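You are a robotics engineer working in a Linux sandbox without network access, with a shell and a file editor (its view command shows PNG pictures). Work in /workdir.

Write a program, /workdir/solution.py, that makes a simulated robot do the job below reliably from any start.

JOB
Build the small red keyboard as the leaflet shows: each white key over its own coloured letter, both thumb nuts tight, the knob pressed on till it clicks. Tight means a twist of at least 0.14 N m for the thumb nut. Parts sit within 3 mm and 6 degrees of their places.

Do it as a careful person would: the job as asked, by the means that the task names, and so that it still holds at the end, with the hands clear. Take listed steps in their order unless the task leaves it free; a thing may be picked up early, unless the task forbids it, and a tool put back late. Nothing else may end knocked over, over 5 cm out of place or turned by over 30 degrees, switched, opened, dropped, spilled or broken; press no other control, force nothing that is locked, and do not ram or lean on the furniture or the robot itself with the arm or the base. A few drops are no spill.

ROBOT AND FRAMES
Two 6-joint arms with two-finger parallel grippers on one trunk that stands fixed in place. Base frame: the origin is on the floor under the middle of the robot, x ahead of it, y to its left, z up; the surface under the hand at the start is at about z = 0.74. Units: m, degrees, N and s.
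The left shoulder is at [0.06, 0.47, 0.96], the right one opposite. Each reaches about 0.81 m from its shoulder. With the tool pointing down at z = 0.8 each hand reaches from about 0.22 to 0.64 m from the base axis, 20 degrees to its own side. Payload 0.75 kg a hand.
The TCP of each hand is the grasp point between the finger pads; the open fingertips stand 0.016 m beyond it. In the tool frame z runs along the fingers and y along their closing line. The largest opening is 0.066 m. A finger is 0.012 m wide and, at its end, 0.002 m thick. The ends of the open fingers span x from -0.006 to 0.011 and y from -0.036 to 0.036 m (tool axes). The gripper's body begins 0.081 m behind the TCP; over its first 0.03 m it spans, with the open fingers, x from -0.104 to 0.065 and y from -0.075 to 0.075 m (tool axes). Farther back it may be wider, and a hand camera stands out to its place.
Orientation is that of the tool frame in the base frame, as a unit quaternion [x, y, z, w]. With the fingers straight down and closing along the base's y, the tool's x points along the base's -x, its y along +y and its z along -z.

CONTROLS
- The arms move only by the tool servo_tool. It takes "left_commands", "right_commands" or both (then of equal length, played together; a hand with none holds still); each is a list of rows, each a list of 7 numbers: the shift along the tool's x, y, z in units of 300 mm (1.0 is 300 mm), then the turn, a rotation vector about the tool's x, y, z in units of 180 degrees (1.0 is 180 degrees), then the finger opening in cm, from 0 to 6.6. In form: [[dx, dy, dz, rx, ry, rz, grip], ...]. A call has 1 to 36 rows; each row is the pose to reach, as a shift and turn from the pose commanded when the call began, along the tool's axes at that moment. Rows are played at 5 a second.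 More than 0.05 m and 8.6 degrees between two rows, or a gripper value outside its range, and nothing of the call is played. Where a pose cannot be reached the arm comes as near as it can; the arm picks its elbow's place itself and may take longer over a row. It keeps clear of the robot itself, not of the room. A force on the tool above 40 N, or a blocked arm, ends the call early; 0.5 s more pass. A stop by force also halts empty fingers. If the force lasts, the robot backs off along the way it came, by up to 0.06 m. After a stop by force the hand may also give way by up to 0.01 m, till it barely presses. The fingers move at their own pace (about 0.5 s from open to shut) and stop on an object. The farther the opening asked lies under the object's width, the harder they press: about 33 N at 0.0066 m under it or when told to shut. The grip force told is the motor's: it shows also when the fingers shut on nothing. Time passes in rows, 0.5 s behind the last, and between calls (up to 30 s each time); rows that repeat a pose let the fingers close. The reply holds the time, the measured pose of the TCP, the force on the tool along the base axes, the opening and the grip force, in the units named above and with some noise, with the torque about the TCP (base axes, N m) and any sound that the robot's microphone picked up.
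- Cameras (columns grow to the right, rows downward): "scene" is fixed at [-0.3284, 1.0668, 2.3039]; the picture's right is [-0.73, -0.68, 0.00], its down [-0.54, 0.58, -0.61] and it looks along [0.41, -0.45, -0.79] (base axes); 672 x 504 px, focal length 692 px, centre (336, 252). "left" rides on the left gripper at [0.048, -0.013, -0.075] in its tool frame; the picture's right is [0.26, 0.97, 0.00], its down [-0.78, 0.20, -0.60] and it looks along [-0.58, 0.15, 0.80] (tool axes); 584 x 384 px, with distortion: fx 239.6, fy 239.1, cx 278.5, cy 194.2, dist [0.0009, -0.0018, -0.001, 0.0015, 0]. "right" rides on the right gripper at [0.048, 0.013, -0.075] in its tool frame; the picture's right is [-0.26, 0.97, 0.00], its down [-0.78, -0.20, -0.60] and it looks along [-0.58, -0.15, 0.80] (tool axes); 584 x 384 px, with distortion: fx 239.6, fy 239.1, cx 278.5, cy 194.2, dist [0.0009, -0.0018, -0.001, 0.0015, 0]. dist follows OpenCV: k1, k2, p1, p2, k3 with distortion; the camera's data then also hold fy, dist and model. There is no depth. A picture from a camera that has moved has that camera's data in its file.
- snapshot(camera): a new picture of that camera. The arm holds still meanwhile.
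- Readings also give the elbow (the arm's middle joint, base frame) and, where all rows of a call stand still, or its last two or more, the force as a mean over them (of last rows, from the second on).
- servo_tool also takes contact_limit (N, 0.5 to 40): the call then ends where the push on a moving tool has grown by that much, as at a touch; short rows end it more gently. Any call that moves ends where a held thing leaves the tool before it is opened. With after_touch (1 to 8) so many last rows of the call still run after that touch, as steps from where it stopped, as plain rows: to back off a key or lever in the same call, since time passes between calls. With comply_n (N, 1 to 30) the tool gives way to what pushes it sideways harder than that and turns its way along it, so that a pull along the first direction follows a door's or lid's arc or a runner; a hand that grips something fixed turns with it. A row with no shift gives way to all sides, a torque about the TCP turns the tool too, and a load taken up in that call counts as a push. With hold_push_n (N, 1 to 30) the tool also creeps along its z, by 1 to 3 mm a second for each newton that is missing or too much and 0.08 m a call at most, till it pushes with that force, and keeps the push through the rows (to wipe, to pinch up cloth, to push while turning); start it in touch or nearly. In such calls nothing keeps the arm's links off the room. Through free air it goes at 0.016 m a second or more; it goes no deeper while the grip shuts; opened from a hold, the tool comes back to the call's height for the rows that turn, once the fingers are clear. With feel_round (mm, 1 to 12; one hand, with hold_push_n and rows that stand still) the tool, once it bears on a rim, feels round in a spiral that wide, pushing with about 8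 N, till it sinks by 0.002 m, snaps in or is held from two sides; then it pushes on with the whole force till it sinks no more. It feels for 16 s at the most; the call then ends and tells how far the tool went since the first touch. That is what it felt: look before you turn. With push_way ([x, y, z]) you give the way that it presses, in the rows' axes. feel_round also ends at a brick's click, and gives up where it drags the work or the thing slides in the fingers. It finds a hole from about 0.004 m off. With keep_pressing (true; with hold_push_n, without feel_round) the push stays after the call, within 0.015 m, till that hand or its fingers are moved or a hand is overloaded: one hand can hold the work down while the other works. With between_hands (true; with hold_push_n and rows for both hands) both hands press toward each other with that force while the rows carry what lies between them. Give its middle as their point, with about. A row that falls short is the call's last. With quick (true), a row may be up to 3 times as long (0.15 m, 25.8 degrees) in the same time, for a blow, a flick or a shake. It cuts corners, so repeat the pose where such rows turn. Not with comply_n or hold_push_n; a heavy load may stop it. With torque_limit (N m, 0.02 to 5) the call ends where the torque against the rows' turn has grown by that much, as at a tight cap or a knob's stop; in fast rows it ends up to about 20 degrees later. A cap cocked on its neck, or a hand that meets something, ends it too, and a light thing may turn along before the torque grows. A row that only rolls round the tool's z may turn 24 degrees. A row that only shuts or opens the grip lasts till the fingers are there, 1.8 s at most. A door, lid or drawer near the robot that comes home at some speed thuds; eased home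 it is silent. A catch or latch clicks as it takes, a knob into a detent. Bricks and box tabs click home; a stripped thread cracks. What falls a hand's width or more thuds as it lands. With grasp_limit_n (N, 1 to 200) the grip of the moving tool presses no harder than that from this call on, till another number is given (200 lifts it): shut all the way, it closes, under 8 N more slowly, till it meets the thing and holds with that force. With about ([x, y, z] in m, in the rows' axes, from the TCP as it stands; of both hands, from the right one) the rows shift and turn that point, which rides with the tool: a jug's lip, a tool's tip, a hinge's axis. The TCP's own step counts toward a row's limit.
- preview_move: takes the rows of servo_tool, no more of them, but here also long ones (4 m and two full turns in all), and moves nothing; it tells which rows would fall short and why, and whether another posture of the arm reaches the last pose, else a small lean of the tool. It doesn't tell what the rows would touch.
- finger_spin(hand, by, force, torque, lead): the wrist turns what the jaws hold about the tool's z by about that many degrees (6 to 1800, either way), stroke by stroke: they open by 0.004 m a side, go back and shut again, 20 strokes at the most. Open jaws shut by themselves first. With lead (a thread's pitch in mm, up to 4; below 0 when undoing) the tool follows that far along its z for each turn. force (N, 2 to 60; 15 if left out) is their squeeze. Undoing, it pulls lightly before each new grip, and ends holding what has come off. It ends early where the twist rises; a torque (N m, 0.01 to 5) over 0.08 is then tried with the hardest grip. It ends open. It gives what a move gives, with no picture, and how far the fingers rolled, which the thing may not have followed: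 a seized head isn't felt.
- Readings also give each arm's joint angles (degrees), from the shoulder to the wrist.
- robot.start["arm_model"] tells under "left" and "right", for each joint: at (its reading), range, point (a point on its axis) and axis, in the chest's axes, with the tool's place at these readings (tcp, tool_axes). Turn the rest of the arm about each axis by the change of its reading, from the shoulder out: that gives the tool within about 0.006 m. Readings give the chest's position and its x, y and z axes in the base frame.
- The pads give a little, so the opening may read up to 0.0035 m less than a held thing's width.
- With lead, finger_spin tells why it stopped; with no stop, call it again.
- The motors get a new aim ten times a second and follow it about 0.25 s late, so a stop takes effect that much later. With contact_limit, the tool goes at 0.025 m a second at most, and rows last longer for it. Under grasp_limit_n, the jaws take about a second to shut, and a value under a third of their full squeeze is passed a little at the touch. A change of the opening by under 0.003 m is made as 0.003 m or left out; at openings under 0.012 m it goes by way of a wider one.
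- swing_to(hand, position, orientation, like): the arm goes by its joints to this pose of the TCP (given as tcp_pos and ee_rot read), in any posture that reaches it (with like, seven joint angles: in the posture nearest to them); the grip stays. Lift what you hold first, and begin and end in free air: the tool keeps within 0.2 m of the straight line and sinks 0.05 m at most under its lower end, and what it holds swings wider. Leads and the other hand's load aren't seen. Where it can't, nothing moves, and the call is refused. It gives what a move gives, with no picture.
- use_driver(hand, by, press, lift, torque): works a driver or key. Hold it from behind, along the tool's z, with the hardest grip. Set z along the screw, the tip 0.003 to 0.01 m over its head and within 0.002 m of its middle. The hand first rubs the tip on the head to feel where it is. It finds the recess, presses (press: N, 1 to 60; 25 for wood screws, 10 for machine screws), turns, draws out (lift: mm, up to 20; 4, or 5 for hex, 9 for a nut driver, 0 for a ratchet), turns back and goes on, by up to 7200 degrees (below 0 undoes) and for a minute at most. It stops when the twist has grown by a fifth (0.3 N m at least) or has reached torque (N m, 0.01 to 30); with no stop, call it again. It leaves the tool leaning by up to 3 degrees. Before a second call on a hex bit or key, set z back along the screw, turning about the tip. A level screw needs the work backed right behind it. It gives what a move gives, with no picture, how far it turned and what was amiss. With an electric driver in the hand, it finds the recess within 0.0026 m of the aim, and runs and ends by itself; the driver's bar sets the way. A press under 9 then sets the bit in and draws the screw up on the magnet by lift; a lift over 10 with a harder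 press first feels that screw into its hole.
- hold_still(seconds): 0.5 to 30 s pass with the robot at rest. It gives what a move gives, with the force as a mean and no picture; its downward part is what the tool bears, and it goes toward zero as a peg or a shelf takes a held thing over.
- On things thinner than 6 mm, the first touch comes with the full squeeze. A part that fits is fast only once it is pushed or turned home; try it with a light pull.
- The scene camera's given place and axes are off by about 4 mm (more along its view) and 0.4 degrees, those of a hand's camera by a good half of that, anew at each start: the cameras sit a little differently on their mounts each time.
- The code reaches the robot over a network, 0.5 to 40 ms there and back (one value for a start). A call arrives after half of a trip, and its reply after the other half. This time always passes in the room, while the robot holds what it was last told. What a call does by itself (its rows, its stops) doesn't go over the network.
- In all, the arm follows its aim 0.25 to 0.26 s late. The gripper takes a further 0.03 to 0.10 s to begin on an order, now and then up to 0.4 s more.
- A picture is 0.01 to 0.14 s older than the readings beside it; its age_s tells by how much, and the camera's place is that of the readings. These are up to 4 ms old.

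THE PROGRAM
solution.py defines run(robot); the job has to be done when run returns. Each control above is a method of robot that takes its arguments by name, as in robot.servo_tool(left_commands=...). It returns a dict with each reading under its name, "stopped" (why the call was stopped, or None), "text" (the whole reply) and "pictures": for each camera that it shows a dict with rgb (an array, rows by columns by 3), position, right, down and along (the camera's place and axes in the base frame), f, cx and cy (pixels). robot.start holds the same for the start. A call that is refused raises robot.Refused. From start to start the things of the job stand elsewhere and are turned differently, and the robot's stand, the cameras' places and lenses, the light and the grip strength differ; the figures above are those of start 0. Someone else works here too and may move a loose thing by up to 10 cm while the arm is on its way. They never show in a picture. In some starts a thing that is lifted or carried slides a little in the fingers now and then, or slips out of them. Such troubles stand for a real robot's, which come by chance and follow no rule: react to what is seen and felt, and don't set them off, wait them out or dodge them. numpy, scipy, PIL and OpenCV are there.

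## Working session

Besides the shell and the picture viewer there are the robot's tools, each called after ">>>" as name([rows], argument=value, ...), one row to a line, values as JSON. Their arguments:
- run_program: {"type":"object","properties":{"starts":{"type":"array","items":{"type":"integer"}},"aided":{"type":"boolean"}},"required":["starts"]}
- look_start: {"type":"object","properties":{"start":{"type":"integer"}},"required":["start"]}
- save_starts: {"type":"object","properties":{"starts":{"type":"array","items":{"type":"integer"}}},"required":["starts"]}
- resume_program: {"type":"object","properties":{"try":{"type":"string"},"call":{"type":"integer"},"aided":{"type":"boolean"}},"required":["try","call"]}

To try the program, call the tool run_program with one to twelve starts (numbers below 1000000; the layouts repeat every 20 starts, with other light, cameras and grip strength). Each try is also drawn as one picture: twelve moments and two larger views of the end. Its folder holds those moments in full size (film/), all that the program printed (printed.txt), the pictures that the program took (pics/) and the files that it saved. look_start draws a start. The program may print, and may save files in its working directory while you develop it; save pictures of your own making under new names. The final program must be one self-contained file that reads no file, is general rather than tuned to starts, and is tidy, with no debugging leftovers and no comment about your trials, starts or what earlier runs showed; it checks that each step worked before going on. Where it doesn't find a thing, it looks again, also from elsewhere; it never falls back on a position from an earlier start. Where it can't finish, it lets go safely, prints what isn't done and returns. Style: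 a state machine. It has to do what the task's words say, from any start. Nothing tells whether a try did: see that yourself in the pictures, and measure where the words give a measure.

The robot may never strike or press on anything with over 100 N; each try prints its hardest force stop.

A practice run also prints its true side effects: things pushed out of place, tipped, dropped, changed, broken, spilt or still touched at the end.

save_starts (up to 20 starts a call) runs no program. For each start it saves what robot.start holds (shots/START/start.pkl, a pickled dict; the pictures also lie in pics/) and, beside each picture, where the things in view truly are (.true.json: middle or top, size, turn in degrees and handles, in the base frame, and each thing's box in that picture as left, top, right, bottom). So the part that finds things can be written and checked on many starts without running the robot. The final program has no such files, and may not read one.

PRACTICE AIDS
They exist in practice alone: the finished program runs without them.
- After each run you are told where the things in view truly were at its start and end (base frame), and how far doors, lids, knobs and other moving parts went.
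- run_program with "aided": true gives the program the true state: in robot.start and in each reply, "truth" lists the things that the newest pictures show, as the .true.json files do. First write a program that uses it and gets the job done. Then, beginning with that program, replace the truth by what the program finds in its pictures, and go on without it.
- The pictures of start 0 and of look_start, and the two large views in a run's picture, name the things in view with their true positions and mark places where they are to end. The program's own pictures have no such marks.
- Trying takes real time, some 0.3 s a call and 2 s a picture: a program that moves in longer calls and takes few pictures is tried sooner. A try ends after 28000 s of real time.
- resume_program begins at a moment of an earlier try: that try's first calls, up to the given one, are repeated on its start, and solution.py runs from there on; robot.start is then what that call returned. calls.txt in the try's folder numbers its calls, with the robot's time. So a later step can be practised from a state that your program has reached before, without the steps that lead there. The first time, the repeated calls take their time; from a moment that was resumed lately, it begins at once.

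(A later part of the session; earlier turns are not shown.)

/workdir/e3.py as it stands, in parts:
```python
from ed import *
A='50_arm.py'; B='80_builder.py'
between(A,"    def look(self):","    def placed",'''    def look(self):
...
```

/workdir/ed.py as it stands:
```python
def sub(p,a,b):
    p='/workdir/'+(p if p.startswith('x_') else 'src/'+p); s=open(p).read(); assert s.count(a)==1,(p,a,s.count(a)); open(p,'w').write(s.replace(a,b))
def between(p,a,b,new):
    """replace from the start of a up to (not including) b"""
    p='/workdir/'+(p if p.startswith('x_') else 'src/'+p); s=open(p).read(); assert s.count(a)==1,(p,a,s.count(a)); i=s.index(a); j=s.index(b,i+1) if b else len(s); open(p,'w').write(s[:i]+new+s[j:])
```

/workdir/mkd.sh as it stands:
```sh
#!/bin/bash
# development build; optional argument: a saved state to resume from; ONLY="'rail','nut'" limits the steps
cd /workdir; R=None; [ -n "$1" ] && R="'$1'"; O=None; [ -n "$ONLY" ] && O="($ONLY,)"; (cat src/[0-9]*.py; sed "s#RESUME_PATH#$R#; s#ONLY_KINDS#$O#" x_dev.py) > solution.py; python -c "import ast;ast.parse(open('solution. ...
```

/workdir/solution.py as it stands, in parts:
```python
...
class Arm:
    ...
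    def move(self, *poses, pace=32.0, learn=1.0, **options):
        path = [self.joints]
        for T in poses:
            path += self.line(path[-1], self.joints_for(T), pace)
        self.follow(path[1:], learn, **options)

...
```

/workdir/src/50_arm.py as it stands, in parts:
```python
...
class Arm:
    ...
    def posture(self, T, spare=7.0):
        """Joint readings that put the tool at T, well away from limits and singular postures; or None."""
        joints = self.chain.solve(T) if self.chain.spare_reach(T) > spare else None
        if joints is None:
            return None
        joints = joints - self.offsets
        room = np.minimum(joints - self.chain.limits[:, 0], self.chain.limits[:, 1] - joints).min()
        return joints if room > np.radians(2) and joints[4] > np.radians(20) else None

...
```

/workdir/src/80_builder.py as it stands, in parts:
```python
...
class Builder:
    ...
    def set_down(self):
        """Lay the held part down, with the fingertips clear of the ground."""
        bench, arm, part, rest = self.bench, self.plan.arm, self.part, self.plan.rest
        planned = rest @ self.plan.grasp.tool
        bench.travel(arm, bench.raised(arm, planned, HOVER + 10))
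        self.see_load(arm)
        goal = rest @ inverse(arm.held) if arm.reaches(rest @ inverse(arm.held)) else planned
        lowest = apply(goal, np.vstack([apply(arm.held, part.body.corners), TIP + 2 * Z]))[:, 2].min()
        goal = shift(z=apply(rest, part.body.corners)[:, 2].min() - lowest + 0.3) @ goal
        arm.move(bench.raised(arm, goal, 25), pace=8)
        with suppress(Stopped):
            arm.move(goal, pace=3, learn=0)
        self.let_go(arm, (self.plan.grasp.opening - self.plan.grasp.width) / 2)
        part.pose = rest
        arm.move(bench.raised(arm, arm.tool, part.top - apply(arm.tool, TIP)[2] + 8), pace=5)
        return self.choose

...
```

```bash
cd /workdir; cat src/40_vision.py src/45_search.py src/47_detect.py
```

```text
# ---------------------------------------------------------------------------
# Vision: a body's pose is fitted to the edges that a picture shows.
# ---------------------------------------------------------------------------

OPPONENT = np.array([[0.33, 0.33, 0.33], [0.7, -0.7, 0.0], [0.4, 0.4, -0.8]])
PROFILE_STEP = 0.5
SCATTER = np.vstack([np.zeros(6), np.random.default_rng(0).normal(size=(47, 6))])


def tone(rgb):
    """Log brightness, redness and yellowness; their differences depend little on light and colour cast."""
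    return np.log(np.maximum(rgb, 0) + 12.0) @ OPPONENT.T


class Picture:
    """A picture with its camera's pose and the things that hide a part of it."""

    def __init__(self, data, camera, hidden=()):
        self.rgb = np.asarray(data['rgb'], np.float32)
        self.size = np.array(self.rgb.shape[1::-1])
        self.focal = np.array([data['f'], data.get('fy', data['f'])], float)
        self.centre = np.array([data['cx'], data['cy']], float)
        self.distortion = np.array(data.get('dist', np.zeros(5)), float)
        self.camera, self.hidden, self.mask = camera, list(hidden), None

    @property
    def eye(self):
        return self.camera[:3, 3]

    def bent(self, flat):
        k1, k2, p1, p2, k3 = self.distortion
        x, y = np.clip(flat[..., 0], -2, 2), np.clip(flat[..., 1], -2, 2)
        r2 = x * x + y * y
        radial = r2 * (k1 + r2 * (k2 + r2 * k3))
        return np.stack([x * radial + 2 * p1 * x * y + p2 * (r2 + 2 * x * x),
                         y * radial + 2 * p2 * x * y + p1 * (r2 + 2 * y * y)], -1)

    def project(self, points):
        local = (points - self.eye) @ self.camera[:3, :3]
        flat = local[..., :2] / np.maximum(local[..., 2:], 1e-3)
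        return (flat + self.bent(flat)) * self.focal + self.centre

    def rays(self, pixels):
        flat = (pixels - self.centre) / self.focal
        flat = flat - self.bent(flat)
        return unit(np.concatenate([flat, np.ones_like(flat[..., :1])], -1) @ self.camera[:3, :3].T)

    def inside(self, pixels, margin=3):
        return ((pixels > margin) & (pixels < self.size - 1 - margin)).all(-1)

    def drawn(self, pixels, scene):
        """What a two-dimensional array of pixels should show; glossy black mirrors the ground at a slant."""
        rays = self.rays(pixels).reshape(-1, 3)
        distance, paint, normal, owner = cast(self.eye, rays, list(scene) + self.hidden)
        slanting = (paint == PAINT_INDEX['ebony']) & (normal[:, 2] < 0.5) & ((normal * rays).sum(1) > -0.5)
        paint = np.where(slanting, PAINT_INDEX['sheen'], paint)
        return [a.reshape(pixels.shape[:2] + a.shape[1:]) for a in (distance, paint, normal, owner)]

    def clear(self):
        """At a quarter of the size: 1 where the hand leaves the view free."""
        if self.mask is None:
            pixels = 4.0 * np.stack(np.meshgrid(*map(np.arange, self.size // 4)), -1)
            self.mask = np.float32(self.drawn(pixels, [])[3] < 0)
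        return self.mask

    def colours(self, pixels, image=None):
        """Colours at a two-dimensional array of pixels."""
        return cv2.remap(self.rgb if image is None else image, pixels.astype(np.float32), None,
                         cv2.INTER_CUBIC, borderMode=cv2.BORDER_REPLICATE)


class Edges:
    """The points on a body's edges that should show in a picture, and the edges seen near each of them."""

    def __init__(self, picture, body, T, others, reach):
        self.picture = picture
        self.choose(body, T, others, reach)
        if len(self.points):
            self.search(reach)

    def choose(self, body, T, others, reach):
        picture = self.picture
        points = apply(T, body.points)
        sight = points - picture.eye
        facing = np.einsum('nkj,nj->nk', body.normals @ T[:3, :3].T, sight) < 0
        pixels = picture.project(points)
        along = (picture.project(points + 0.1 * body.directions @ T[:3, :3].T) - pixels) / 0.1
        distinct = ~body.tiny | (reach <= np.maximum(3, 3 * picture.focal[0] / np.linalg.norm(sight, axis=1)))
        showing = np.where(body.outline, facing.sum(1) == 1, facing.any(1)) & distinct
        index = np.flatnonzero(showing & picture.inside(pixels))
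        across = unit(along[index])[:, ::-1] * (1, -1)
        probes = pixels[index, None] + np.array([0, -1.3, 1.3, -4, 4])[:, None] * across[:, None]
        distance, paint, normal, owner = picture.drawn(probes, [(body, T)] + list(others))
        own_distance = np.linalg.norm(sight[index], axis=1)
        covered = (owner > 0) & (distance < own_distance[:, None] - 3)
        same_paint = paint[:, 1] == paint[:, 2]
        folded = (normal[:, 1] * normal[:, 2]).sum(1) < 0.9
        keep = ((distance[:, 0] > own_distance - 1) & ~covered.any(1) & (~same_paint | folded)
                & (owner[:, 1:3] == 0).any(1))
        self.index = index[keep]
        self.points, self.pixels, self.across = body.points[self.index], pixels[self.index], across[keep]
        self.paints, self.rising = paint[keep, 1:3], normal[keep, 1:3, 2:].clip(0)
        spacing = np.linalg.norm(along[self.index], axis=1) * body.lengths[self.index]
        mirrored = (self.paints == PAINT_INDEX['sheen']).any(1) & (self.paints != PAINT_INDEX['ebony']).all(1)
        self.weight = np.minimum(1, spacing / 4) * np.where(same_paint[keep] | mirrored, 0.25, 1.0)

    def search(self, reach):
        steps = np.arange(-reach - 4, reach + 4.1, PROFILE_STEP)
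        line = self.pixels[:, None] + steps[:, None] * self.across[:, None]
        beside = self.across[:, None, ::-1] * (1, -1)
        profile = np.mean([self.picture.colours(line + k * beside) for k in (-1, 0, 1)], axis=0)
        slope = ndimage.gaussian_filter1d(profile, 1.4, axis=1, order=1, mode='nearest') / PROFILE_STEP
        size = np.linalg.norm(slope, axis=2)
        sharp = slope - 0.8 * ndimage.gaussian_filter1d(profile, 5, axis=1, order=1, mode='nearest') / PROFILE_STEP
        change = (sharp / (ndimage.gaussian_filter1d(profile, 3, axis=1) + 20)) @ OPPONENT.T
        likeness = 0
        bare = self.paints[..., None] == 0
        for ground, glare in product(('table', 'board'), (0, 1)):
            colours = PAINT_COLOURS[self.paints] * (0.6 + 0.4 * self.rising) + glare * GLOSS[self.paints, None] * self.rising
            contrast = np.diff(tone(np.where(bare, 0.85 * np.array(PAINTS[ground]), colours)), axis=1)
            agreement = np.clip(0.4 + (unit(change) * unit(contrast)).sum(2), 0.05, 1)
            agreement = np.where(np.linalg.norm(contrast, axis=2) > 0.3, agreement, 0.7)
            likeness = np.maximum(likeness, agreement * (1 - 0.4 * glare))
        strength = (change ** 2).sum(2)
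        strength = likeness * strength / (strength + 0.035 ** 2)
        before, here, after = size[:, :-2], size[:, 1:-1], size[:, 2:]
        peak = (here > before) & (here >= after) & (np.abs(steps[1:-1]) <= reach)
        peak &= here > 0.4 * ndimage.maximum_filter1d(size, 11, axis=1)[:, 1:-1]
        strength = np.where(peak & self.picture.inside(line[:, 1:-1], 1), strength[:, 1:-1], 0)
        place = steps[1:-1] + PROFILE_STEP * np.clip(0.5 * (before - after) / (before + after - 2 * here - 1e-9), -1, 1)
        best = np.argsort(-strength, axis=1)[:, :4]
        self.places, self.strengths = np.take_along_axis(place, best, 1), np.take_along_axis(strength, best, 1)

    def jacobian(self, T):
        """Pixels across each edge for a twist of the body in its own frame."""
        to_camera = inverse(self.picture.camera) @ T
        local = apply(to_camera, self.points)
        scaled = self.across * self.picture.focal / local[:, 2:]
        gradient = np.c_[scaled, -(scaled * local[:, :2]).sum(1) / local[:, 2]] @ to_camera[:3, :3]
        return np.c_[gradient, np.cross(self.points, gradient)]


class Fit:
    """A fitted pose; score is the share of the expected edges that were found, extent their amount."""

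    def __init__(self, T, information=np.zeros((6, 6)), score=0.0, extent=0.0):
        self.pose, self.information, self.score, self.extent = T, information, score, extent


def attraction(off, strengths, spread):
    """For each point: how far off its likely edge lies (pixels), and how sure that edge is."""
    chance = strengths * np.exp(-0.5 * (off / spread) ** 2)
    total = chance.sum(-1)
    return (chance * off).sum(-1) / (total + 1e-12), total / (total + 0.15)


def fit(pictures, body, guess, prior, others=(), reach=10):
    """Fit a body's pose within reach pixels of a guess; prior is the information on its lying there."""
    T = guess
    for reach, draws in ((reach, SCATTER), (5, SCATTER[:16]), (3, SCATTER[:1])):
        views = [view for view in (Edges(picture, body, T, others, reach) for picture in pictures) if len(view.points)]
        if not views:
            return Fit(guess)
        J, weight, places, strengths = map(np.concatenate, zip(*(
            (view.jacobian(T), view.weight, view.places, view.strengths) for view in views)))
        squares, strayed = (J[:, :, None] * J[:, None]).reshape(-1, 36), to_twist(inverse(guess) @ T)
        leeway = prior + (weight @ squares).reshape(6, 6) / weight.sum() / (reach / 3) ** 2
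        twists = draws @ np.linalg.inv(np.linalg.cholesky(leeway))
        for spread in np.geomspace(max(reach / 4, 1), 0.8, 9):
            miss, sure = attraction(places - (twists @ J.T)[..., None], strengths, spread)
            trust = weight * sure / (0.5 + 0.5 * spread) ** 2
            information = (trust @ squares).reshape(-1, 6, 6)
            pull = (trust * miss) @ J - (twists + strayed) @ prior
            twists = twists + np.linalg.solve(information + prior, pull[..., None])[..., 0]
        best = np.argmax(sure @ weight - 0.5 * ((twists + strayed) @ prior * (twists + strayed)).sum(1))
        T = T @ from_twist(twists[best])
    return Fit(T, information[best], sure[best] @ weight / weight.sum(), weight.sum())


# ---------------------------------------------------------------------------
# Searching: pictures are laid flat and compared with drawings of a body.
# ---------------------------------------------------------------------------

def tone_cue(*weights):
    return lambda rgb: tone(rgb) @ weights


# For each paint: the number that sets it off from what lies round it, and by how much at the least.
CUES = {'ivory': (tone_cue(1, 0, -0.8), 0.3), 'ebony': (tone_cue(-1, -1, -0.8), 0.4), 'brass': (tone_cue(0, -1, 1), 0.3),
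        'walnut': (tone_cue(0, 1, -0.45), 0.045), 'lacquer': (tone_cue(0, 1, 0), 0.2), 'board': (tone_cue(0, 1, 1), 0.2)}


def level_grid(centre, half, pitch):
    """Points on a level square round centre; rows follow x and columns y."""
    steps = np.arange(-int(half / pitch), int(half / pitch) + 1) * pitch
    return centre + np.stack(np.meshgrid(steps, steps, 0.0, indexing='ij'), -1)[:, :, 0]


def flattened(pictures, grid):
    """The colours that pictures show on a grid of points, steep and near views first, and where any shows."""
    colours, total = np.zeros(grid.shape, np.float32), np.zeros(grid.shape[:2], np.float32)
    for picture in pictures:
        pixels, sight = picture.project(grid), grid - picture.eye
        distance = np.linalg.norm(sight, axis=-1)
        clear = picture.colours(pixels / 4, picture.clear()) > 0.9
        weight = (clear & picture.inside(pixels, 1) & (sight[..., 2] < -0.5 * distance)) * (200 / distance) ** 4
        colours += weight[..., None] * picture.colours(pixels)
        total += weight
    return colours / (total[..., None] + 1e-9), total > 0


def likeness_map(view, seen, drawing, weight):
    """For each shift of a drawing over a view: how well the two agree, from 0 to 1."""
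    def slide(image, kernel):
        return cv2.matchTemplate(np.float32(image), np.float32(kernel), cv2.TM_CCORR)

    weight, view = weight / weight.sum(), view * seen
    drawing = drawing - (weight * drawing).sum()
    share = np.maximum(slide(seen, weight), 1e-3)
    view_mean, drawing_mean = slide(view, weight) / share, slide(seen, weight * drawing) / share
    joint = slide(view, weight * drawing) - share * view_mean * drawing_mean
    view_spread = slide(view * view, weight) - share * view_mean ** 2
    drawing_spread = (weight * drawing ** 2).sum()
    return joint / np.sqrt((np.maximum(view_spread, 0) + 0.1 * drawing_spread) * drawing_spread + 1e-9)


def grown(mask, steps):
    return cv2.dilate(np.uint8(mask), cv2.getStructuringElement(cv2.MORPH_ELLIPSE, (2 * round(steps) + 1,) * 2)) > 0


def plan_view(grid, scene):
    """The paints of a scene, seen from far above a grid; 0 where there is nothing."""
    eye = grid.mean((0, 1)) + 1e5 * Z
    return cast(eye, unit(grid - eye).reshape(-1, 3), scene)[1].reshape(grid.shape[:2])


def matches(pictures, body, poses, span, pitch, ignored=()):
    """Slide a body, in each of some poses with a common middle, up to span mm over the level.

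    Gives (likeness, pose) for each local best, the best first.
    """
    corners, middle, cue = apply(poses[0], body.corners), apply(poses[0], body.centre), CUES[body.paint][0]
    centre = np.r_[middle[:2], corners[:, 2].max() - body.relief]
    half = pitch * np.ceil((np.linalg.norm(corners - middle, axis=1).max() + 8) / pitch)
    grid = level_grid(centre, half + span, pitch)
    colours, seen = flattened(pictures, grid)
    view, seen = cue(colours), seen & ~grown(plan_view(grid, ignored) > 0, 3 / pitch)
    shades = cue(PAINT_COLOURS)
    shades[0] = shades[0] if body.paint == 'board' else shades[:2].mean()
    maps = []
    for T in poses:
        paint = plan_view(level_grid(centre, half, pitch), [(body, T)])
        maps.append(likeness_map(view, seen, shades[paint], grown(paint > 0, 7 / pitch)))
    best, which = np.max(maps, axis=0), np.argmax(maps, axis=0)
    peaks = np.argwhere((best == ndimage.maximum_filter(best, 2 * int(10 / pitch) + 1)) & (best > 0.2))
    found = [(best[i, j], shift(*pitch * ((i, j) - np.array(best.shape) // 2)) @ poses[which[i, j]]) for i, j in peaks]
    return sorted(found, key=lambda match: -match[0])


def turned_about_middle(body, T, angles):
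    middle = apply(T, body.centre)
    return [shift(*middle) @ turn(Z, angle) @ shift(*-middle) @ T for angle in angles]


def level_guesses(pictures, thing, span, angle):
    """Where the case or a board seems to be, up to span mm and some degrees from its pose."""
    poses = turned_about_middle(thing.body, thing.pose, np.arange(-angle, angle + 1, 4))
    return [thing.pose] + [T for _, T in matches(pictures, thing.body, poses, span, 4)[:2]]


def aim_guesses(picture, T):
    """Where a pose would seem to be if the camera were aimed somewhat otherwise than it reads."""
    return [picture.camera @ turn(X, up) @ turn(Y, across) @ inverse(picture.camera) @ T
            for up, across in product(np.arange(-7.5, 8, 2.5), repeat=2)]


def find_case(picture, guesses, scene=()):
    """The case's fit from the best of some guesses, or None."""
    fits = [fit([picture], BODIES['case'], T, stiffness(15, 3), scene, reach=12) for T in guesses]
    best = max(fits, key=lambda found: found.score * min(found.extent, 100))
    best = fit([picture], BODIES['case'], best.pose, stiffness(8, 2), scene)
    return best if best.score > 0.62 and best.extent > 60 else None


# ---------------------------------------------------------------------------
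# Finding the loose parts.
# ---------------------------------------------------------------------------

UPRIGHT, TOPPLED = [np.eye(4)], [turn(Y, 90), turn(Y, -90), turn(Y, 180)]
LYING, LEANING, TUMBLED = stiffness([6, 6, 2], [0.7, 0.7, 5]), stiffness(6, 6), stiffness(5, 15)
BELIEVABLE, CONVINCING = 0.4, 0.72


def best_views(pictures, body, T, count):
    """The pictures that show most of a body, and that from nearest."""
    def worth(picture):
        points = apply(T, body.points[::4])
        pixels = picture.project(points)
        showing = picture.inside(pixels) & (picture.colours(pixels[None] / 4, picture.clear())[0] > 0.5)
        return (showing / np.linalg.norm(points - picture.eye, axis=1) ** 2).sum()

    return sorted(pictures, key=worth, reverse=True)[:count]


def standing_out(pictures, body, T, scene):
    """From 0 to 1: how cleanly a body's paint parts from the ground along its outline."""
    (cue, least), own = CUES[body.paint], PAINT_INDEX[body.paint]
    shares, counts = [0.0], [1.0]
    for picture in pictures:
        corners = picture.project(apply(T, body.corners))
        step = max(1.0, picture.focal[0] / np.linalg.norm(apply(T, body.centre) - picture.eye))
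        low, high = (np.clip(end, 0, picture.size - 1) for end in (corners.min(0) - 6 * step, corners.max(0) + 6 * step))
        if (high - low).min() < 8 * step:
            continue
        pixels = np.stack(np.meshgrid(*(np.arange(a, b, step) for a, b in zip(low, high))), -1)
        _, paint, normal, owner = picture.drawn(pixels, [(body, T)] + list(scene))
        inside = ~grown((owner != 0) | (paint != own), 1) & ((normal[..., 2] > 0.5) | (body.paint != 'ivory'))
        rim = grown(owner == 0, 5) & ~grown((owner == 0) | (paint == own) | (paint == PAINT_INDEX['finger']), 1)
        if min(inside.sum(), rim.sum()) > 20:
            values = cue(picture.colours(pixels))
            inner, outer = np.median(values[inside]), np.median(values[rim])
            level = inner - 0.5 * np.clip(inner - outer, least, 2 * least)
            shares.append(max(0.0, (values[inside] > level).mean() + (values[rim] < level).mean() - 1))
            counts.append(inside.sum())
    return np.average(shares, weights=counts * np.add(shares, 0.1))


def hue_agreement(pictures, kind, T, scene):
    """From 0 to 1: how well a white key's disc has its note's hue."""
    if kind not in NOTES:
        return 1.0
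    points = apply(T, np.vstack([circle(0, -53.5, 20.1, 6.2, 12), circle(0, -32, 20.1, 6.2, 12)]))
    contrasts = []
    for picture in pictures:
        pixels, sight = picture.project(points), points - picture.eye
        free = cast(picture.eye, unit(sight), list(scene) + picture.hidden)[0] > np.linalg.norm(sight, axis=1) - 2
        free = (free & picture.inside(pixels) & (unit(sight) @ T[:3, 2] < -0.25)).reshape(2, -1)
        if free.sum(1).min() > 4:
            disc, ivory = tone(picture.colours(pixels.reshape(2, -1, 2)))[..., 1:]
            contrasts.append(np.median(disc[free[0]], axis=0) - np.median(ivory[free[1]], axis=0))
    if not contrasts:
        return 0.85
    seen, expected = np.mean(contrasts, axis=0), (tone(np.array(PAINTS[kind])) - tone(np.array(PAINTS['ivory'])))[1:]
    return np.exp(-(degrees_between(seen, expected) / 70) ** 2) * min(1, np.linalg.norm(seen) / 0.08)


def fit_part(pictures, kind, guess, scene, prior, reach=16):
    """Fit a part in the best pictures; its score allows for its colours too."""
    body = BODIES[kind]
    pictures = best_views(pictures, body, guess, 3)
    found = fit(pictures, body, guess, prior, scene, reach)
    found.score *= (standing_out(pictures, body, found.pose, scene) * hue_agreement(pictures, kind, found.pose, scene)
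                    * min(1, found.extent / 12))
    return found


def resting(kind, xy, height, turned):
    """The pose in which a part, so turned, has its middle over a point and its lowest corner at a height."""
    body = BODIES[kind]
    T = turned @ shift(*-body.centre)
    return shift(*xy, height - apply(T, body.corners)[:, 2].min()) @ T


def outlines(pictures, kind, attitude, centre, span, known, count):
    """The places round a point that look most like a part, lying in some attitude, from above."""
    upright_round = kind in ROUND and abs(attitude[2, 2]) > 0.9
    angles = range(0, 360, 360 if upright_round else 20 if kind in ROUND else 5)
    poses = [resting(kind, centre[:2], TABLE + BOARD, turn(Z, angle) @ attitude) for angle in angles]
    found = []
    for likeness, T in matches(pictures, BODIES[kind], poses, span, 2, scene_of(known)):
        rough = Thing(kind, T)
        if len(found) < count and likeness > 0.3 and not any(map(rough.overlaps, known + found)):
            found.append(rough)
    return found


def upright(T):
    return T[2, 2] > 0.995


def lookalikes(thing, score):
    """Other poses that a part which fits so well may have: a black key's ends and a round part's sides are alike."""
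    if thing.kind == 'black':
        return [(T, LYING) for T in turned_about_middle(thing.body, thing.pose, [180])]
    if thing.kind not in ROUND or (score > CONVINCING and upright(thing.pose)):
        return []
    tilts = [turn(Z, yaw) @ turn(Y, tilt) for tilt in (30, 60, 90, 120) for yaw in range(0, 360, 45)] + [turn(Y, 180)]
    return [(shift(*thing.middle) @ R @ shift(*-thing.body.centre), prior)
            for R, prior in [(np.eye(4), LYING)] + list(product(tilts, [TUMBLED]))]


def laid_flat(thing):
    """A part's pose, turned flat onto a face if it is nearly so."""
    axes = np.vstack([thing.pose[:3, :3].T, -thing.pose[:3, :3].T])
    up = axes[axes[:, 2].argmax()]
    levelling = pose(rotation(np.cross(up, Z) * (up[2] > 0.98)))
    return shift(*thing.middle) @ levelling @ shift(*-thing.middle) @ thing.pose


def best_reading(pictures, thing, scene, doubting):
    """A part's best fit near its pose; simpler readings are preferred."""
    def worth(found):
        return found.score + 0.08 * (thing.kind in ROUND and upright(found.pose))

    def fitted(T, prior):
        first = fit_part(pictures, thing.kind, T, scene, prior)
        leaning = fit_part(pictures, thing.kind, first.pose, scene, LEANING) if prior is LYING and first.score > 0.2 else first
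        return leaning if worth(leaning) > worth(first) + 0.04 else first

    best = fitted(laid_flat(thing), LYING)
    return max([best] + [fitted(*other) for other in (lookalikes(thing, best.score) if doubting else [])], key=worth)


def detect(areas, wanted, known, ground, doubted, toppled):
    """Search areas (pictures, centre, span) for some kinds of parts beside the known things."""
    found = []
    for paint in ('ivory', 'walnut', 'brass', 'ebony'):
        kinds, options = [kind for kind in wanted if BODIES[kind].paint == paint], []
        scene = scene_of(known + found)
        for kind, (pictures, centre, span) in product(dict.fromkeys(kinds), areas):
            for attitude in TOPPLED if toppled and kind not in ROUND else UPRIGHT:
                for rough in outlines(pictures, kind, attitude, centre, span, known + found, 4 + 2 * kinds.count(kind)):
                    rough.pose = resting(kind, rough.middle[:2], ground(rough.middle), pose(rough.pose))
                    if hue_agreement(pictures, kind, rough.pose, scene) > 0.4:
                        reading = best_reading(pictures, rough, scene, toppled or kind == 'black')
                        options.append((reading.score, Thing(kind, reading.pose)))
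        for score, thing in sorted(options, key=lambda option: 0.1 * sum(map(option[1].overlaps, doubted)) - option[0]):
            if score > BELIEVABLE and thing.kind in kinds and not any(map(thing.overlaps, known + found)):
                kinds.remove(thing.kind)
                found.append(thing)
    return found
```

```bash
cd /workdir; cat src/55_calibration.py src/60_bench.py x_dev.py; cat t_p8.py; cat t_plan.py; cat t_plan2.py
```

```text
class Sighting:
    """A thing's pose as one picture shows it."""

    def __init__(self, picture, thing, found):
        self.picture, self.thing, self.seen = picture, thing, inverse(picture.camera) @ found.pose
        floor = stiffness(0.15, 0.12) if thing.kind == 'case' else stiffness([0.4, 0.4, 1], 0.5)
        self.information = np.linalg.inv(np.linalg.inv(found.information + stiffness(50, 20)) + np.linalg.inv(floor))
        self.root, self.misfit = np.linalg.cholesky(self.information).T, 0.0


def calibrate(arms, sightings):
    """Fit the arms' joint offsets, their cameras' seats and the sighted things' poses; gives the sightings that agree."""
    usual = np.tile(np.r_[np.radians([1.5, 0.5, 0.7, 3, 3, 4]), [2.0] * 3, np.radians([0.25] * 3)], len(arms))
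    groups = {}
    for sighting in sightings:
        groups.setdefault(sighting.thing, []).append(sighting)
    origins = {thing: levelled(thing.pose) if thing.kind in ('case', 'board') else thing.pose for thing in groups}
    priors = {thing: stiffness([200, 200, 0.5], [0.05, 0.05, 60]) if thing.kind in ('case', 'board')
              else stiffness(50, 20) for thing in groups}

    def misfits(x):
        for arm, own in zip(arms, x.reshape(-1, 12)):
            arm.offsets, arm.mount = own[:6], arm.told_mount @ from_twist(own[6:])
        for picture in {sighting.picture for sighting in sightings}:
            picture.arm.placed(picture)
        rows = [x / usual]
        for thing, group in groups.items():
            twists = [to_twist(inverse(origins[thing]) @ one.picture.camera @ one.seen) for one in group]
            mean = np.linalg.solve(priors[thing] + sum(one.information for one in group),
                                   sum(one.information @ twist for one, twist in zip(group, twists)))
            thing.pose = origins[thing] @ from_twist(mean)
            rows.append(np.sqrt(priors[thing]) @ mean)
            for one, twist in zip(group, twists):
                rows.append(one.root @ (twist - mean))
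                one.misfit = np.linalg.norm(rows[-1])
        return np.concatenate(rows)

    known = np.ravel([np.r_[arm.offsets, to_twist(inverse(arm.told_mount) @ arm.mount)] for arm in arms])
    misfits(least_squares(misfits, known, x_scale=usual, loss='soft_l1', f_scale=2, ftol=1e-4, max_nfev=50).x)
    worst = max(sighting.misfit for sighting in sightings)
    if worst > 7 and len(sightings) > 3:
        return calibrate(arms, [sighting for sighting in sightings if sighting.misfit < max(7, 0.7 * worst)])
    return sightings


# ---------------------------------------------------------------------------
# The bench: what is known to lie where, and how the hands get about over it.
# ---------------------------------------------------------------------------

TIP = np.array([0, 0, 16.0])
PALM = np.array([(x, y, z) for x in np.linspace(-104, 65, 8) for y in np.linspace(-75, 75, 7) for z in (-81,)]
                + rectangle(-104, 65, -75, 75, -110) + rectangle(-104, 65, -75, 75, -140) + rectangle(25, 65, -35, 35, -60))
KIT = Counter(NOTES + ('black',) * 5 + ('rail', 'nut', 'nut', 'knob'))

# Views: a point in the case's frame, the hand's yaw and tilt, and the camera's distance.
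CASE_VIEWS = {
    'left': [((0, -20), 0, 5, 260), ((0, -20), 30, 15, 230), ((-20, 0), 65, 20, 200), ((0, -20), 0, 30, 190),
             ((0, -20), -20, -20, 190), ((20, 0), -80, -10, 200), ((0, 0), -60, 30, 190), ((-50, -40), 0, 0, 160),
             ((50, -40), 0, 0, 160)],
    'right': [((40, -20), 60, -20, 340), ((40, -20), 100, -20, 320), ((70, -30), 70, -40, 260), ((70, -30), 20, -10, 340)]}
SIDE_POINTS = np.array([(200, -70), (200, 60), (315, 70), (430, 60), (430, -70), (315, -70)])
ROLLED_VIEWS = [((300, 10), *wish) for wish in ((-60, 25, 200), (70, -20, 190), (150, 10, 200), (0, -20, 160))]


class Bench:
    def __init__(self, robot):
        self.left, self.right = self.arms = Arm(robot, 'left'), Arm(robot, 'right')
        self.case = Thing('case', shift(420, self.left.tool[1, 3], TABLE) @ turn(Z, -90))
        self.things, self.boards, self.sightings, self.doubted = [], [], [], []

    @property
    def loose(self):
        return [thing for thing in self.things if thing.seat is None]

    def scene(self, without=None):
        return scene_of(thing for thing in self.things + [self.case] if thing is not without)

    def place_case(self, T):
        self.case.pose = T
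        for thing in self.things:
            thing.pose = thing.pose if thing.seat is None else T @ thing.seat

    def on_boards(self, points):
        inside = np.zeros(points.shape[:-1], bool)
        for board in self.boards:
            inside |= (np.abs(apply(inverse(board.pose), points)[..., :2]) < board.body.high[:2]).all(-1)
        return inside

    def ground(self, point):
        return TABLE + BOARD * (self.on_boards(point) or not self.boards)

    # Getting about

    def overreach(self, poses):
        """How far the palm gets into the room behind the kit, where the leaflet leans."""
        points = apply_each(poses.reshape(-1, 4, 4), PALM)
        return (points[..., 0] - self.case.pose[0, 3] - 120 - 0.3 * (points[..., 2] - TABLE)).max(1).clip(0)

    def lacking_height(self, arm, T):
        """How far the hand at T, with its load, is under the height at which it clears everything."""
        points = np.vstack([PALM, TIP] + ([apply(arm.held, arm.load.body.corners)] if arm.load else []))
        highest = max([self.case.top] + [thing.top for thing in self.things if thing is not arm.load])
        return highest + 30 - apply(T, points)[:, 2].min()

    def raised(self, arm, T, height):
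        """A pose so much higher, drawn in as far as the arm's reach asks."""
        T = shift(z=max(0.0, height)) @ T
        return shift(*unit(T[:3, 3] - arm.chain.shoulder) * min(0.0, 1.2 * (arm.chain.spare_reach(T) - 6))) @ T

    def rise(self, arm):
        if self.lacking_height(arm, arm.tool) > 10:
            arm.move(self.raised(arm, arm.tool, self.lacking_height(arm, arm.tool) + 3), pace=12)

    def park(self, arm):
        side = np.sign(arm.chain.shoulder[1])
        if side * arm.tool[1, 3] < 380:
            self.cross(arm, shift(340, 430 * side, 950) @ DOWN)

    def cross(self, arm, T):
        """Go up, over everything, and down to a pose."""
        self.rise(arm)
        halfway = pose(between(arm.tool, T, 0.5), T[:3, 3]) if arm.tool[:3, 2] @ T[:3, 2] < 0.9 else T
        height = max(self.lacking_height(arm, T), self.lacking_height(arm, halfway))
        arm.move(self.raised(arm, T, height), pace=24 if arm.load else 32)
        if height > 2:
            arm.move(T, pace=12)

    def travel(self, arm, T):
        """Go to a pose, with the other arm out of the way."""
        other = self.right if arm is self.left else self.left
        if abs(T[1, 3] - other.tool[1, 3]) < 450:
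            self.park(other)
        self.cross(arm, T)

    # Looking

    def view(self, arm, target, yaw=0.0, tilt=0.0, distance=180.0):
        """The viewpoint on a target that is nearest to the wished one and safe to reach; or None."""
        changes = product(range(-180, 180, 20), range(-50, 31, 10), (1, 1.25, 1.5))
        for more_yaw, more_tilt, farther in sorted(changes, key=lambda c: abs(c[0]) / 30 + abs(c[1]) / 10 + 6 * c[2]):
            T = arm.viewpoint(target, yaw + more_yaw, tilt + more_tilt, distance * farther)
            if (-50 < tilt + more_tilt < 35 and arm.chain.spare_reach(T) > 7 and self.lacking_height(arm, T) < 10
                    and not self.overreach(T) and arm.posture(T) is not None):
                return T
        return None

    def look_at(self, arm, target, *wish):
        """A picture of a target; from where the hand is, if it can get to no better place."""
        T = self.view(arm, target, *wish)
        if T is not None:
            self.travel(arm, T)
        return arm.look()

    def tour(self, arm, views):
        for point, *wish in views:
            yield self.look_at(arm, apply(self.case.pose, (*point, 18)), *wish)

    def nearest_arm(self, point):
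        return min(self.arms, key=lambda arm: np.linalg.norm(arm.chain.shoulder - point))

    def sight_case(self, picture):
        """Search a picture for the case, and let what is found improve the calibration."""
        first = not self.sightings
        found = None if first else find_case(picture, [self.case.pose])
        found = found or find_case(picture, level_guesses([picture], self.case, *((200, 32) if first else (60, 8))))
        found = found or find_case(picture, aim_guesses(picture, self.case.pose))
        if found:
            self.case.pose = found.pose if first else self.case.pose
            self.sightings = calibrate(self.arms, self.sightings + [Sighting(picture, self.case, found)])

    def sight_keys(self, areas):
        """Let the white keys, which lie far from the case, improve the calibration."""
        pictures = [picture for area in areas for picture in area[0]]
        keys, sightings = detect(areas, NOTES, [self.case], self.ground, [], False), []
        for key in keys:
            others = scene_of(thing for thing in keys + [self.case] if thing is not key)
            for picture in best_views(pictures, key.body, key.pose, 7):
                found = fit([picture], key.body, key.pose, stiffness(6, 2), others, 14)
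                sightings += [Sighting(picture, key, found)] * int(found.score > 0.7 and found.extent > 45)
        calibrate(self.arms, self.sightings + sightings)
        for picture in pictures:
            picture.arm.placed(picture)

    def side_areas(self, yaw):
        """Pictures of the table on both sides of the case."""
        areas = []
        for arm, side in zip(self.arms, (-1, 1)):
            views = [(point, yaw, 10, 220) for point in SIDE_POINTS * (side, 1)] + ROLLED_VIEWS * (side > 0)
            areas.append((list(self.tour(arm, views)), apply(self.case.pose, (320 * side, 0, 0)), 220))
        return areas

    def find_boards(self, areas):
        boards = []
        for pictures, centre, _ in areas:
            board = Thing('board', pose(self.case.pose, centre))
            fits = [fit(pictures, board.body, T, stiffness([10, 10, 1], [0.3, 0.3, 3]), self.scene(), 12)
                    for T in level_guesses(pictures, board, 100, 28)]
            best = max(fits, key=lambda found: found.score)
            boards += [Thing('board', levelled(best.pose))] * int(best.score > 0.4)
        self.boards = max(boards, self.boards, key=len)

    def take_stock(self, areas, toppled):
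        """Add the parts that the areas show to those that are known."""
        missing = list((KIT - Counter(thing.kind for thing in self.things)).elements())
        self.things += detect(areas, missing, self.things + [self.case], self.ground, self.doubted, toppled)

    def revise(self, pictures, centre, span):
        """Refit the loose parts round a point, and forget those that are not where they were."""
        for thing in [thing for thing in self.loose if np.linalg.norm(thing.middle - centre) < span]:
            found = best_reading(pictures, thing, self.scene(thing), False)
            if found.score > BELIEVABLE:
                thing.pose = found.pose
            elif found.extent > 12:
                self.things.remove(thing)

    def follow_case(self, picture):
        """Refit the case, with what is built into it, in a near picture; tells whether it is where it was."""
        built = [piece.moved(thing.seat) for thing in self.things if thing.seat is not None for piece in thing.body.pieces]
        found = fit([picture], Body(self.case.body.pieces + built), levelled(self.case.pose),
                    stiffness([2, 2, 1], [0.05, 0.05, 0.7]), scene_of(self.loose), 8)
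        if found.score > 0.55:
            self.place_case(found.pose)
        return found.score > 0.55

    def find_case_again(self):
        for view in CASE_VIEWS['left'][:3]:
            picture, = self.tour(self.left, [view])
            found = find_case(picture, level_guesses([picture], self.case, 120, 32), self.scene(self.case))
            if found:
                return self.place_case(levelled(found.pose))
        raise Trouble('the case is not to be seen')


# development harness: logs, light records of pictures, saved states
import pickle, time, traceback, sys, types, copy, functools, os
np.set_printoptions(precision=1, suppress=True, linewidth=170)
RESUME = RESUME_PATH
ONLY = ONLY_KINDS
class Dev: n = 0; state = ''; looks = []; out = open('dev.txt', 'w'); builder = None; calls = []
def log(*a): print(*a, file=Dev.out, flush=True)
def tw(T): t = to_twist(T); return np.r_[t[:3], np.degrees(t[3:])]
class Recorder:
    def __init__(s, robot): s.robot, s.start, s.Refused = robot, robot.start, robot.Refused
    def __getattr__(s, name):
        if name.startswith('__'): raise AttributeError(name)
        def call(**kw):
            t = time.time(); r = getattr(s.robot, name)(**kw); Dev.n += 1
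            Dev.calls.append((Dev.n, Dev.state, name, kw, {k: v for k, v in r.items() if k not in ('pictures', 'text')}, time.time() - t))
            if r.get('heard') or r.get('stopped'): log('      [%d]' % Dev.n, r.get('heard', ''), (r.get('stopped') or '')[:130])
            return r
        return call
    def __reduce__(s): return (str, ('robot',))
def share_module():
    mod = types.ModuleType(__name__); mod.__dict__.update(globals()); sys.modules[__name__] = mod
def _get(s): d = dict(s.__dict__); d['rgb'] = s.rgb.astype('u1'); return d
def _set(s, d): s.__dict__.update(d); s.rgb = d['rgb'].astype('f4')
Picture.__getstate__, Picture.__setstate__ = _get, _set
def wrap(cls, name, before=None, after=None):
    f = getattr(cls, name) if cls else globals()[name]
    @functools.wraps(f)
    def g(*a, **k):
        m = before(*a, **k) if before else None
        r = f(*a, **k)
        if after: after(m, r, *a, **k)
        return r
    setattr(cls, name, g) if cls else globals().__setitem__(name, g)
def note_look(m, p, arm):
    B = Dev.builder.bench
    Dev.looks.append(dict(n=Dev.n, state=Dev.state, side=arm.side, camera=p.camera, tool=p.tool, gap=arm.gap, case=B.case.pose, things=[(t.kind, t.pose, t.seat is not None) for t in B.things], part=Dev.builder.part and (Dev.builder.part.kind, Dev.builder.part.pose)))
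wrap(Arm, 'look', after=note_look)
def enter(name):
    def before(b):
        Dev.state = name
        if name in ('choose', 'draw_near', 'search', 'survey', 'recover', 'run_down', 'tighten', 'thread', 'press', 'finish', 'align', 'find_nut'):
            share_module(); c = copy.copy(b); c.pictures = None; c.bench = copy.copy(b.bench); c.resume = b.resume.__name__
            if name != 'survey': c.bench.sightings = []
            pickle.dump((c, name), open(f'state_{Dev.n}.pkl', 'wb'))
        log('%d %s%s' % (Dev.n, name.upper(), ' ' + b.step.name if name == 'choose' and b.steps else ''))
    return before
for _n in [n for n in 'calibrate survey draw_near search choose inspect pick set_down align insert check press thread find_nut run_down tighten recover give_up finish review regrip'.split() if hasattr(Builder, n)]: wrap(Builder, _n, enter(_n))
def note_plan(m, pl, b, part):
    if pl is None: return log('    no plan', part.kind, part.middle)
    log('    plan', part.kind, part.middle, 'tilt %.0f' % degrees_between(part.pose[:3, 2], Z), pl.arm.side, 'cost %.1f' % pl.cost, 'tips', apply(pl.grasp.tool, TIP), 'pitch %.0f' % degrees_between(pl.grasp.tool[:3, 2], -Z), 'open %.0f' % pl.grasp.opening, '' if pl.rest is None else 'rest %s tilt %.0f' % (pl.rest[:3, 3], degrees_between(pl.rest[:3, 2], Z)))
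wrap(Builder, 'plan_for', after=note_plan)
wrap(Arm, 'settle', lambda *a: Dev.n, lambda m, r, arm, T, g, tol: log('    settle %d calls %.2f' % (Dev.n - m, arm.off(T, g))))
wrap(Arm, 'grip', after=lambda m, r, arm, o, **k: o == 0 and Dev.state == 'pick' and log('    gap %.1f' % arm.gap, 'at', tw(inverse(Dev.builder.part.pose @ Dev.builder.plan.grasp.tool) @ arm.tool)))
def note_fit(m, f, pictures, body, guess, *a, **k):
    who = sys._getframe(2).f_code.co_name
    who = 'see_load' if who == 'fitted' and sys._getframe(3).f_code.co_name == 'see_load' and 'found' not in sys._getframe(3).f_locals else who
    if who in ('see_load', 'follow_case', 'seen_in_seat', 'review'): log('    [%d] %s %.2f/%d' % (Dev.n, who, f.score, f.extent), tw(inverse(guess) @ f.pose))
wrap(None, 'fit', after=note_fit)
def note_part(m, f, pictures, kind, guess, *a, **k):
    if sys._getframe(2).f_code.co_name == 'pick': log('    [%d] hover %.2f/%d' % (Dev.n, f.score, f.extent), tw(inverse(guess) @ f.pose))
wrap(None, 'fit_part', after=note_part)
def note_reading(m, f, pictures, thing, scene, doubting):
    if sys._getframe(2).f_code.co_name == 'inspect' and doubting: log('    [%d] seen %.2f/%d' % (Dev.n, f.score, f.extent), tw(inverse(thing.pose) @ f.pose))
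wrap(None, 'best_reading', after=note_reading)
wrap(Builder, 'see_load', after=lambda m, r, b, arm: log('    held', r, tw(inverse(b.plan.grasp.tool) @ inverse(arm.held))))
wrap(Builder, 'off_seat', after=lambda m, r, *a: log('    off seat', np.array(r)))
wrap(Builder, 'stroke', None, lambda m, r, b, *a: log('    [%d] stroke' % Dev.n, np.array(a), 'turned %.0f' % (a[0] - np.degrees(b.bench.left.joints[5])), r, 'tips', apply(inverse(b.bench.case.pose @ b.step.seat) @ b.bench.left.tool, TIP)))
wrap(Bench, 'take_stock', lambda B, *a: list(B.things), lambda m, r, B, *a: log('    stock', len(B.things), [(t.kind, t.middle.round().astype(int).tolist(), int(degrees_between(t.pose[:3, 2], Z))) for t in B.things if t not in m]))
wrap(Bench, 'revise', lambda B, *a: list(B.things), lambda m, r, B, *a: log('    forgot', [t.kind for t in m if t not in B.things]))
wrap(Bench, 'sight_keys', after=lambda m, r, B, *a: log('    offsets', [np.degrees(x.offsets) for x in B.arms], len(B.sightings)))
_print = print
def print(*a, **k):
    if 'file' not in k: _print('!!!', Dev.n, *a, file=Dev.out, flush=True)
    else: _print(*a, **k)
def run(robot):
    rec = Recorder(robot); t = time.time(); c = time.process_time()
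    try:
        if RESUME:
            share_module(); b, name = pickle.load(open('/workdir/runs/' + RESUME, 'rb')); Dev.n = int(RESUME.split('_')[-1][:-4])
            b.robot = rec; b.resume = getattr(b, b.resume); b.steps = [s for s in STEPS if s.name in [q.name for q in b.steps]]; b.failed = []; b.__dict__.setdefault('misses', 0)
            for a in b.bench.arms: a.robot = rec; a.read(robot.start)
            b.calibrate = getattr(b, name)
        else:
            b = Builder(rec); b.steps = [s for s in b.steps if ONLY is None or s.kind in ONLY]
        Dev.builder = b; b.run()
    except BaseException: log(traceback.format_exc()); _print(traceback.format_exc()[-500:])
    finally:
        pickle.dump(Dev.looks, open('looks.pkl', 'wb')); pickle.dump(Dev.calls, open('calls.pkl', 'wb'))
        _print('sim %.0f' % Dev.calls[-1][4].get('time_s', 0), 'calls', Dev.n, 'real %.0f cpu %.0f' % (time.time() - t, time.process_time() - c), 'left', len(b.steps), 'troubles', open('dev.txt').read().count('!!!') - 1)
from dev import *
B=pickle.load(open('/tmp/bench8.pkl','rb')); th=[t for t in B.things if t.kind=='F'][0]
P=Planner(B,th,STEPS[3].seat,[]); pk=list(P.picks(B.arms,P.grasps)); poses,on=P.rests()[-1]
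for pl in pk:
    if abs(pl.grasp.tool[1,2])>.4:
        c=P.costs(pl.arm,pl.grasp,poses,1); r=P.with_rest(pl)
        print(pl.arm.side,'%.1f'%pl.cost,apply(pl.grasp.tool,TIP),pl.grasp.tool[:3,2],pl.grasp.tool[:3,0],np.isfinite(c).sum(),np.isfinite(c+on).sum(),r and r.cost)
from dev import *
import lay
def upgrade(B):
    B.doubted=[]; B.case.seat=None
    for a in B.arms: a.load=None; a.held=np.eye(4)
def stock(n):
    B,A,_=pickle.load(open(f'/tmp/ref{n}.pkl','rb')); upgrade(B); t=time.time()
    areas=[([p for p in A if p.arm is arm],apply(B.case.pose,(x,0,0)),220) for arm,x in zip(B.arms,(-320,320))]
    B.take_stock(areas,False); t1=time.time()-t; k=len(B.things); B.find_boards(areas); t2=time.time()-t; B.take_stock(areas,True)
    print(n,k,len(B.things),len(B.boards),'%.0f %.0f %.0f'%(t1,t2,time.time()-t),[tw(inverse(B.case.pose)@b.pose)[[0,1,5]].round().tolist() for b in B.boards],[(t.kind,int(degrees_between(t.pose[:3,2],Z))) for t in B.things if t.pose[2,2]<.995])
    B.sightings=[]; pickle.dump(B,open(f'/tmp/bench{n}.pkl','wb'))
if __name__=='__main__':
    for n in map(int,sys.argv[1:]): stock(n)
from dev import *
def sketch(B,marks,n):
    im=np.full((330,830,3),50,np.uint8); c=B.case.middle
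    P=lambda p:np.int32(np.c_[(c[1]+470-p[:,1])*.8,(c[0]+190-p[:,0])*.8])
    for th in B.boards+[B.case]+B.things:
        for pc in th.body.pieces[:2]: cv2.fillConvexPoly(im,cv2.convexHull(P(apply(th.pose,pc.corners))),PAINTS[pc.paint][::-1])
    for k,T,tool,op in marks:
        for pc in BODIES[k].pieces[:2]: cv2.polylines(im,[cv2.convexHull(P(apply(T,pc.corners)))],True,(0,255,0),1)
        cv2.putText(im,k[:2],tuple(map(int,P(T[None,:3,3])[0])),0,.4,(0,255,255),1)
    cv2.putText(im,str(n),(5,20),0,.7,(0,255,255),2); return im
def describe(pl,th):
    g=pl.grasp; tip=apply(g.tool,TIP)
    return '%s%s%.1f(y%d p%d s%d)'%(th.kind[:2],':' if pl.rest is None else '>'+pl.arm.side[0],pl.cost,tip[1] if th.kind not in ROUND else 0,round(degrees_between(g.tool[:3,2],-Z)),(g.opening-g.width)/2)
if __name__=='__main__':
  ims=[]
  for n in map(int,sys.argv[1:]):
    B=pickle.load(open(f'/tmp/bench{n}.pkl','rb')); B0=pickle.load(open(f'/tmp/bench{n}.pkl','rb')); t=time.time(); out=[]; marks=[]
    for st in STEPS:
        parts=sorted([x for x in B.loose if x.kind==st.kind],key=lambda x:-x.middle[1]); th=parts[0]
        for k in range(5):
            pl=Planner(B,th,st.seat,[]).best()
            if pl is None: out.append(th.kind+' NONE'); break
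            if pl.rest is not None or pl.cost>1.5: out.append(describe(pl,th))
            if pl.rest is None: break
            th.pose=pl.rest if not(th.kind in ROUND and pl.rest[2,2]>.5) else resting(th.kind,pl.rest[:2,3],B.ground(pl.rest[:3,3]),np.eye(4)); marks.append((th.kind,pl.rest,0,0))
        th.seat=st.seat; B.place_case(B.case.pose)
    print(n,'%.0fs'%(time.time()-t),' '.join(out)); ims.append(sketch(B0,marks,n))
  sheet(ims,'v/plan%s.png'%sys.argv[1],2)
```

```bash
cd /workdir; export OMP_NUM_THREADS=1 OPENBLAS_NUM_THREADS=1; cat dev.py | head -40; python - <<'E'
from ed import *
sub('50_arm.py',"joints[4] > np.radians(20)","joints[4] > np.radians(15)")
E
ls /tmp/bench*.pkl; time python t_plan2.py 8
```

```text
import glob,pickle,sys,time,json
_src=''.join(open(f).read() for f in sorted(glob.glob('/workdir/src/[0-9]*.py')))
open('/workdir/lib.py','w').write(_src)
from lib import *
np.set_printoptions(precision=2, suppress=True, linewidth=170)
from mont import mont
def read_camera(p): return pose(Rotation.from_matrix(np.array([p['right'],p['down'],p['along']]).T).as_matrix(),np.array(p['position'])*1000)
def read_tool(r,side): return pose(Rotation.from_quat(r[side+'_ee_rot']).as_matrix(),np.array(r[side+'_tcp_pos'])*1000)
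def mm(T): T=T.copy(); T[:3,3]*=1000; return T
def tw(T): t=to_twist(T); return np.r_[t[:3],np.degrees(t[3:])]
def draw(pic,things,others=(),s=2,gamma=0.75,box=None,label=None):
    im=cv2.resize(((np.clip(pic.rgb[...,::-1],0,255)/255)**gamma*255).astype('u1'),None,fx=s,fy=s,interpolation=cv2.INTER_CUBIC)
    for i,(b,T) in enumerate(things):
        e=Edges(pic,b,T,list(things[:i])+list(things[i+1:])+list(others),3)
        if not len(e.points): continue
        m,sure=attraction(e.places,e.strengths,0.8)
        for p,su in zip(e.pixels,sure):
            cv2.circle(im,tuple(int(round(x*16)) for x in (p+.5)*s-.5),int(8*s**.5),(0,255,0) if su>0.5 else (0,0,255),-1,cv2.LINE_AA,4)
    if pic.size[1]==384: im=np.ascontiguousarray(im[::-1,::-1])
    if box: im=np.ascontiguousarray(im[int(box[1]*s):int(box[3]*s),int(box[0]*s):int(box[2]*s)])
    if label is not None: cv2.putText(im,str(label),(5,20),0,0.6,(0,255,255),2)
    return im
def sheet(ims,name='v/a.png',cols=2): mont(ims,'/workdir/'+name,1,cols,rot=False)
def param_fit(make,par,items,iters=8,sig=2.0,verbose=True):
    """items: dicts with pics, T, prior, others, key. make(par,key)->Body. Joint fit of par and poses."""
    par=dict(par); names=list(par); p0=np.array([par[n] for n in names]); keys={it['key'] for it in items}
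    for k in range(iters):
        B={key:make(par,key) for key in keys}; dB={}
        for key in keys:
            d=[]
            for n in names:
                b=make({**par,n:par[n]+1e-4},key)
                d.append((b.points-B[key].points)/1e-4 if b.points.shape==B[key].points.shape else 0*B[key].points)
            dB[key]=np.array(d)
        H=np.eye(len(names))/sig**2; g=-(np.array([par[n] for n in names])-p0)/sig**2; sp=max(0.8,2.0*0.7**k); back=[]; sc=[]
        for it in items:
            it.setdefault('anchor',it['T']); A=np.zeros((6+len(names),)*2); b=np.zeros(6+len(names)); fo=ex=1e-9
            for pic in it['pics']:
                e=Edges(pic,B[it['key']],it['T'],it.get('others',()),np.ceil(2*sp+1))
                if not len(e.points): continue
/tmp/bench10.pkl
/tmp/bench11.pkl
/tmp/bench12.pkl
/tmp/bench13.pkl
/tmp/bench14.pkl
/tmp/bench15.pkl
/tmp/bench16.pkl
/tmp/bench17.pkl
/tmp/bench18.pkl
/tmp/bench19.pkl
/tmp/bench8.pkl
/tmp/bench9.pkl
8 19s D>r5.4(y-30 p0 s7) F>r13.2(y-30 p90 s7) F>r7.1(y-30 p30 s7) C'>r5.2(y-30 p0 s7) bl>r4.1(y-24 p0 s6) bl>r4.3(y-8 p0 s6) ra:1.8(y65 p0 s7) nu>r8.9(y0 p15 s7) kn>r3.5(y0 p0 s7)
real	0m19.986s
user	0m18.781s
sys	0m1.200s
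```

```bash
cd /workdir; python - <<'E'
from ed import *
sub('80_builder.py',"""        part.pose = rest
        arm.move(""","""        part.pose, self.troubles = rest, self.troubles + 1
        arm.move(""")
E
./mkd.sh; grep -c "" solution.py
```

```text
1927
```

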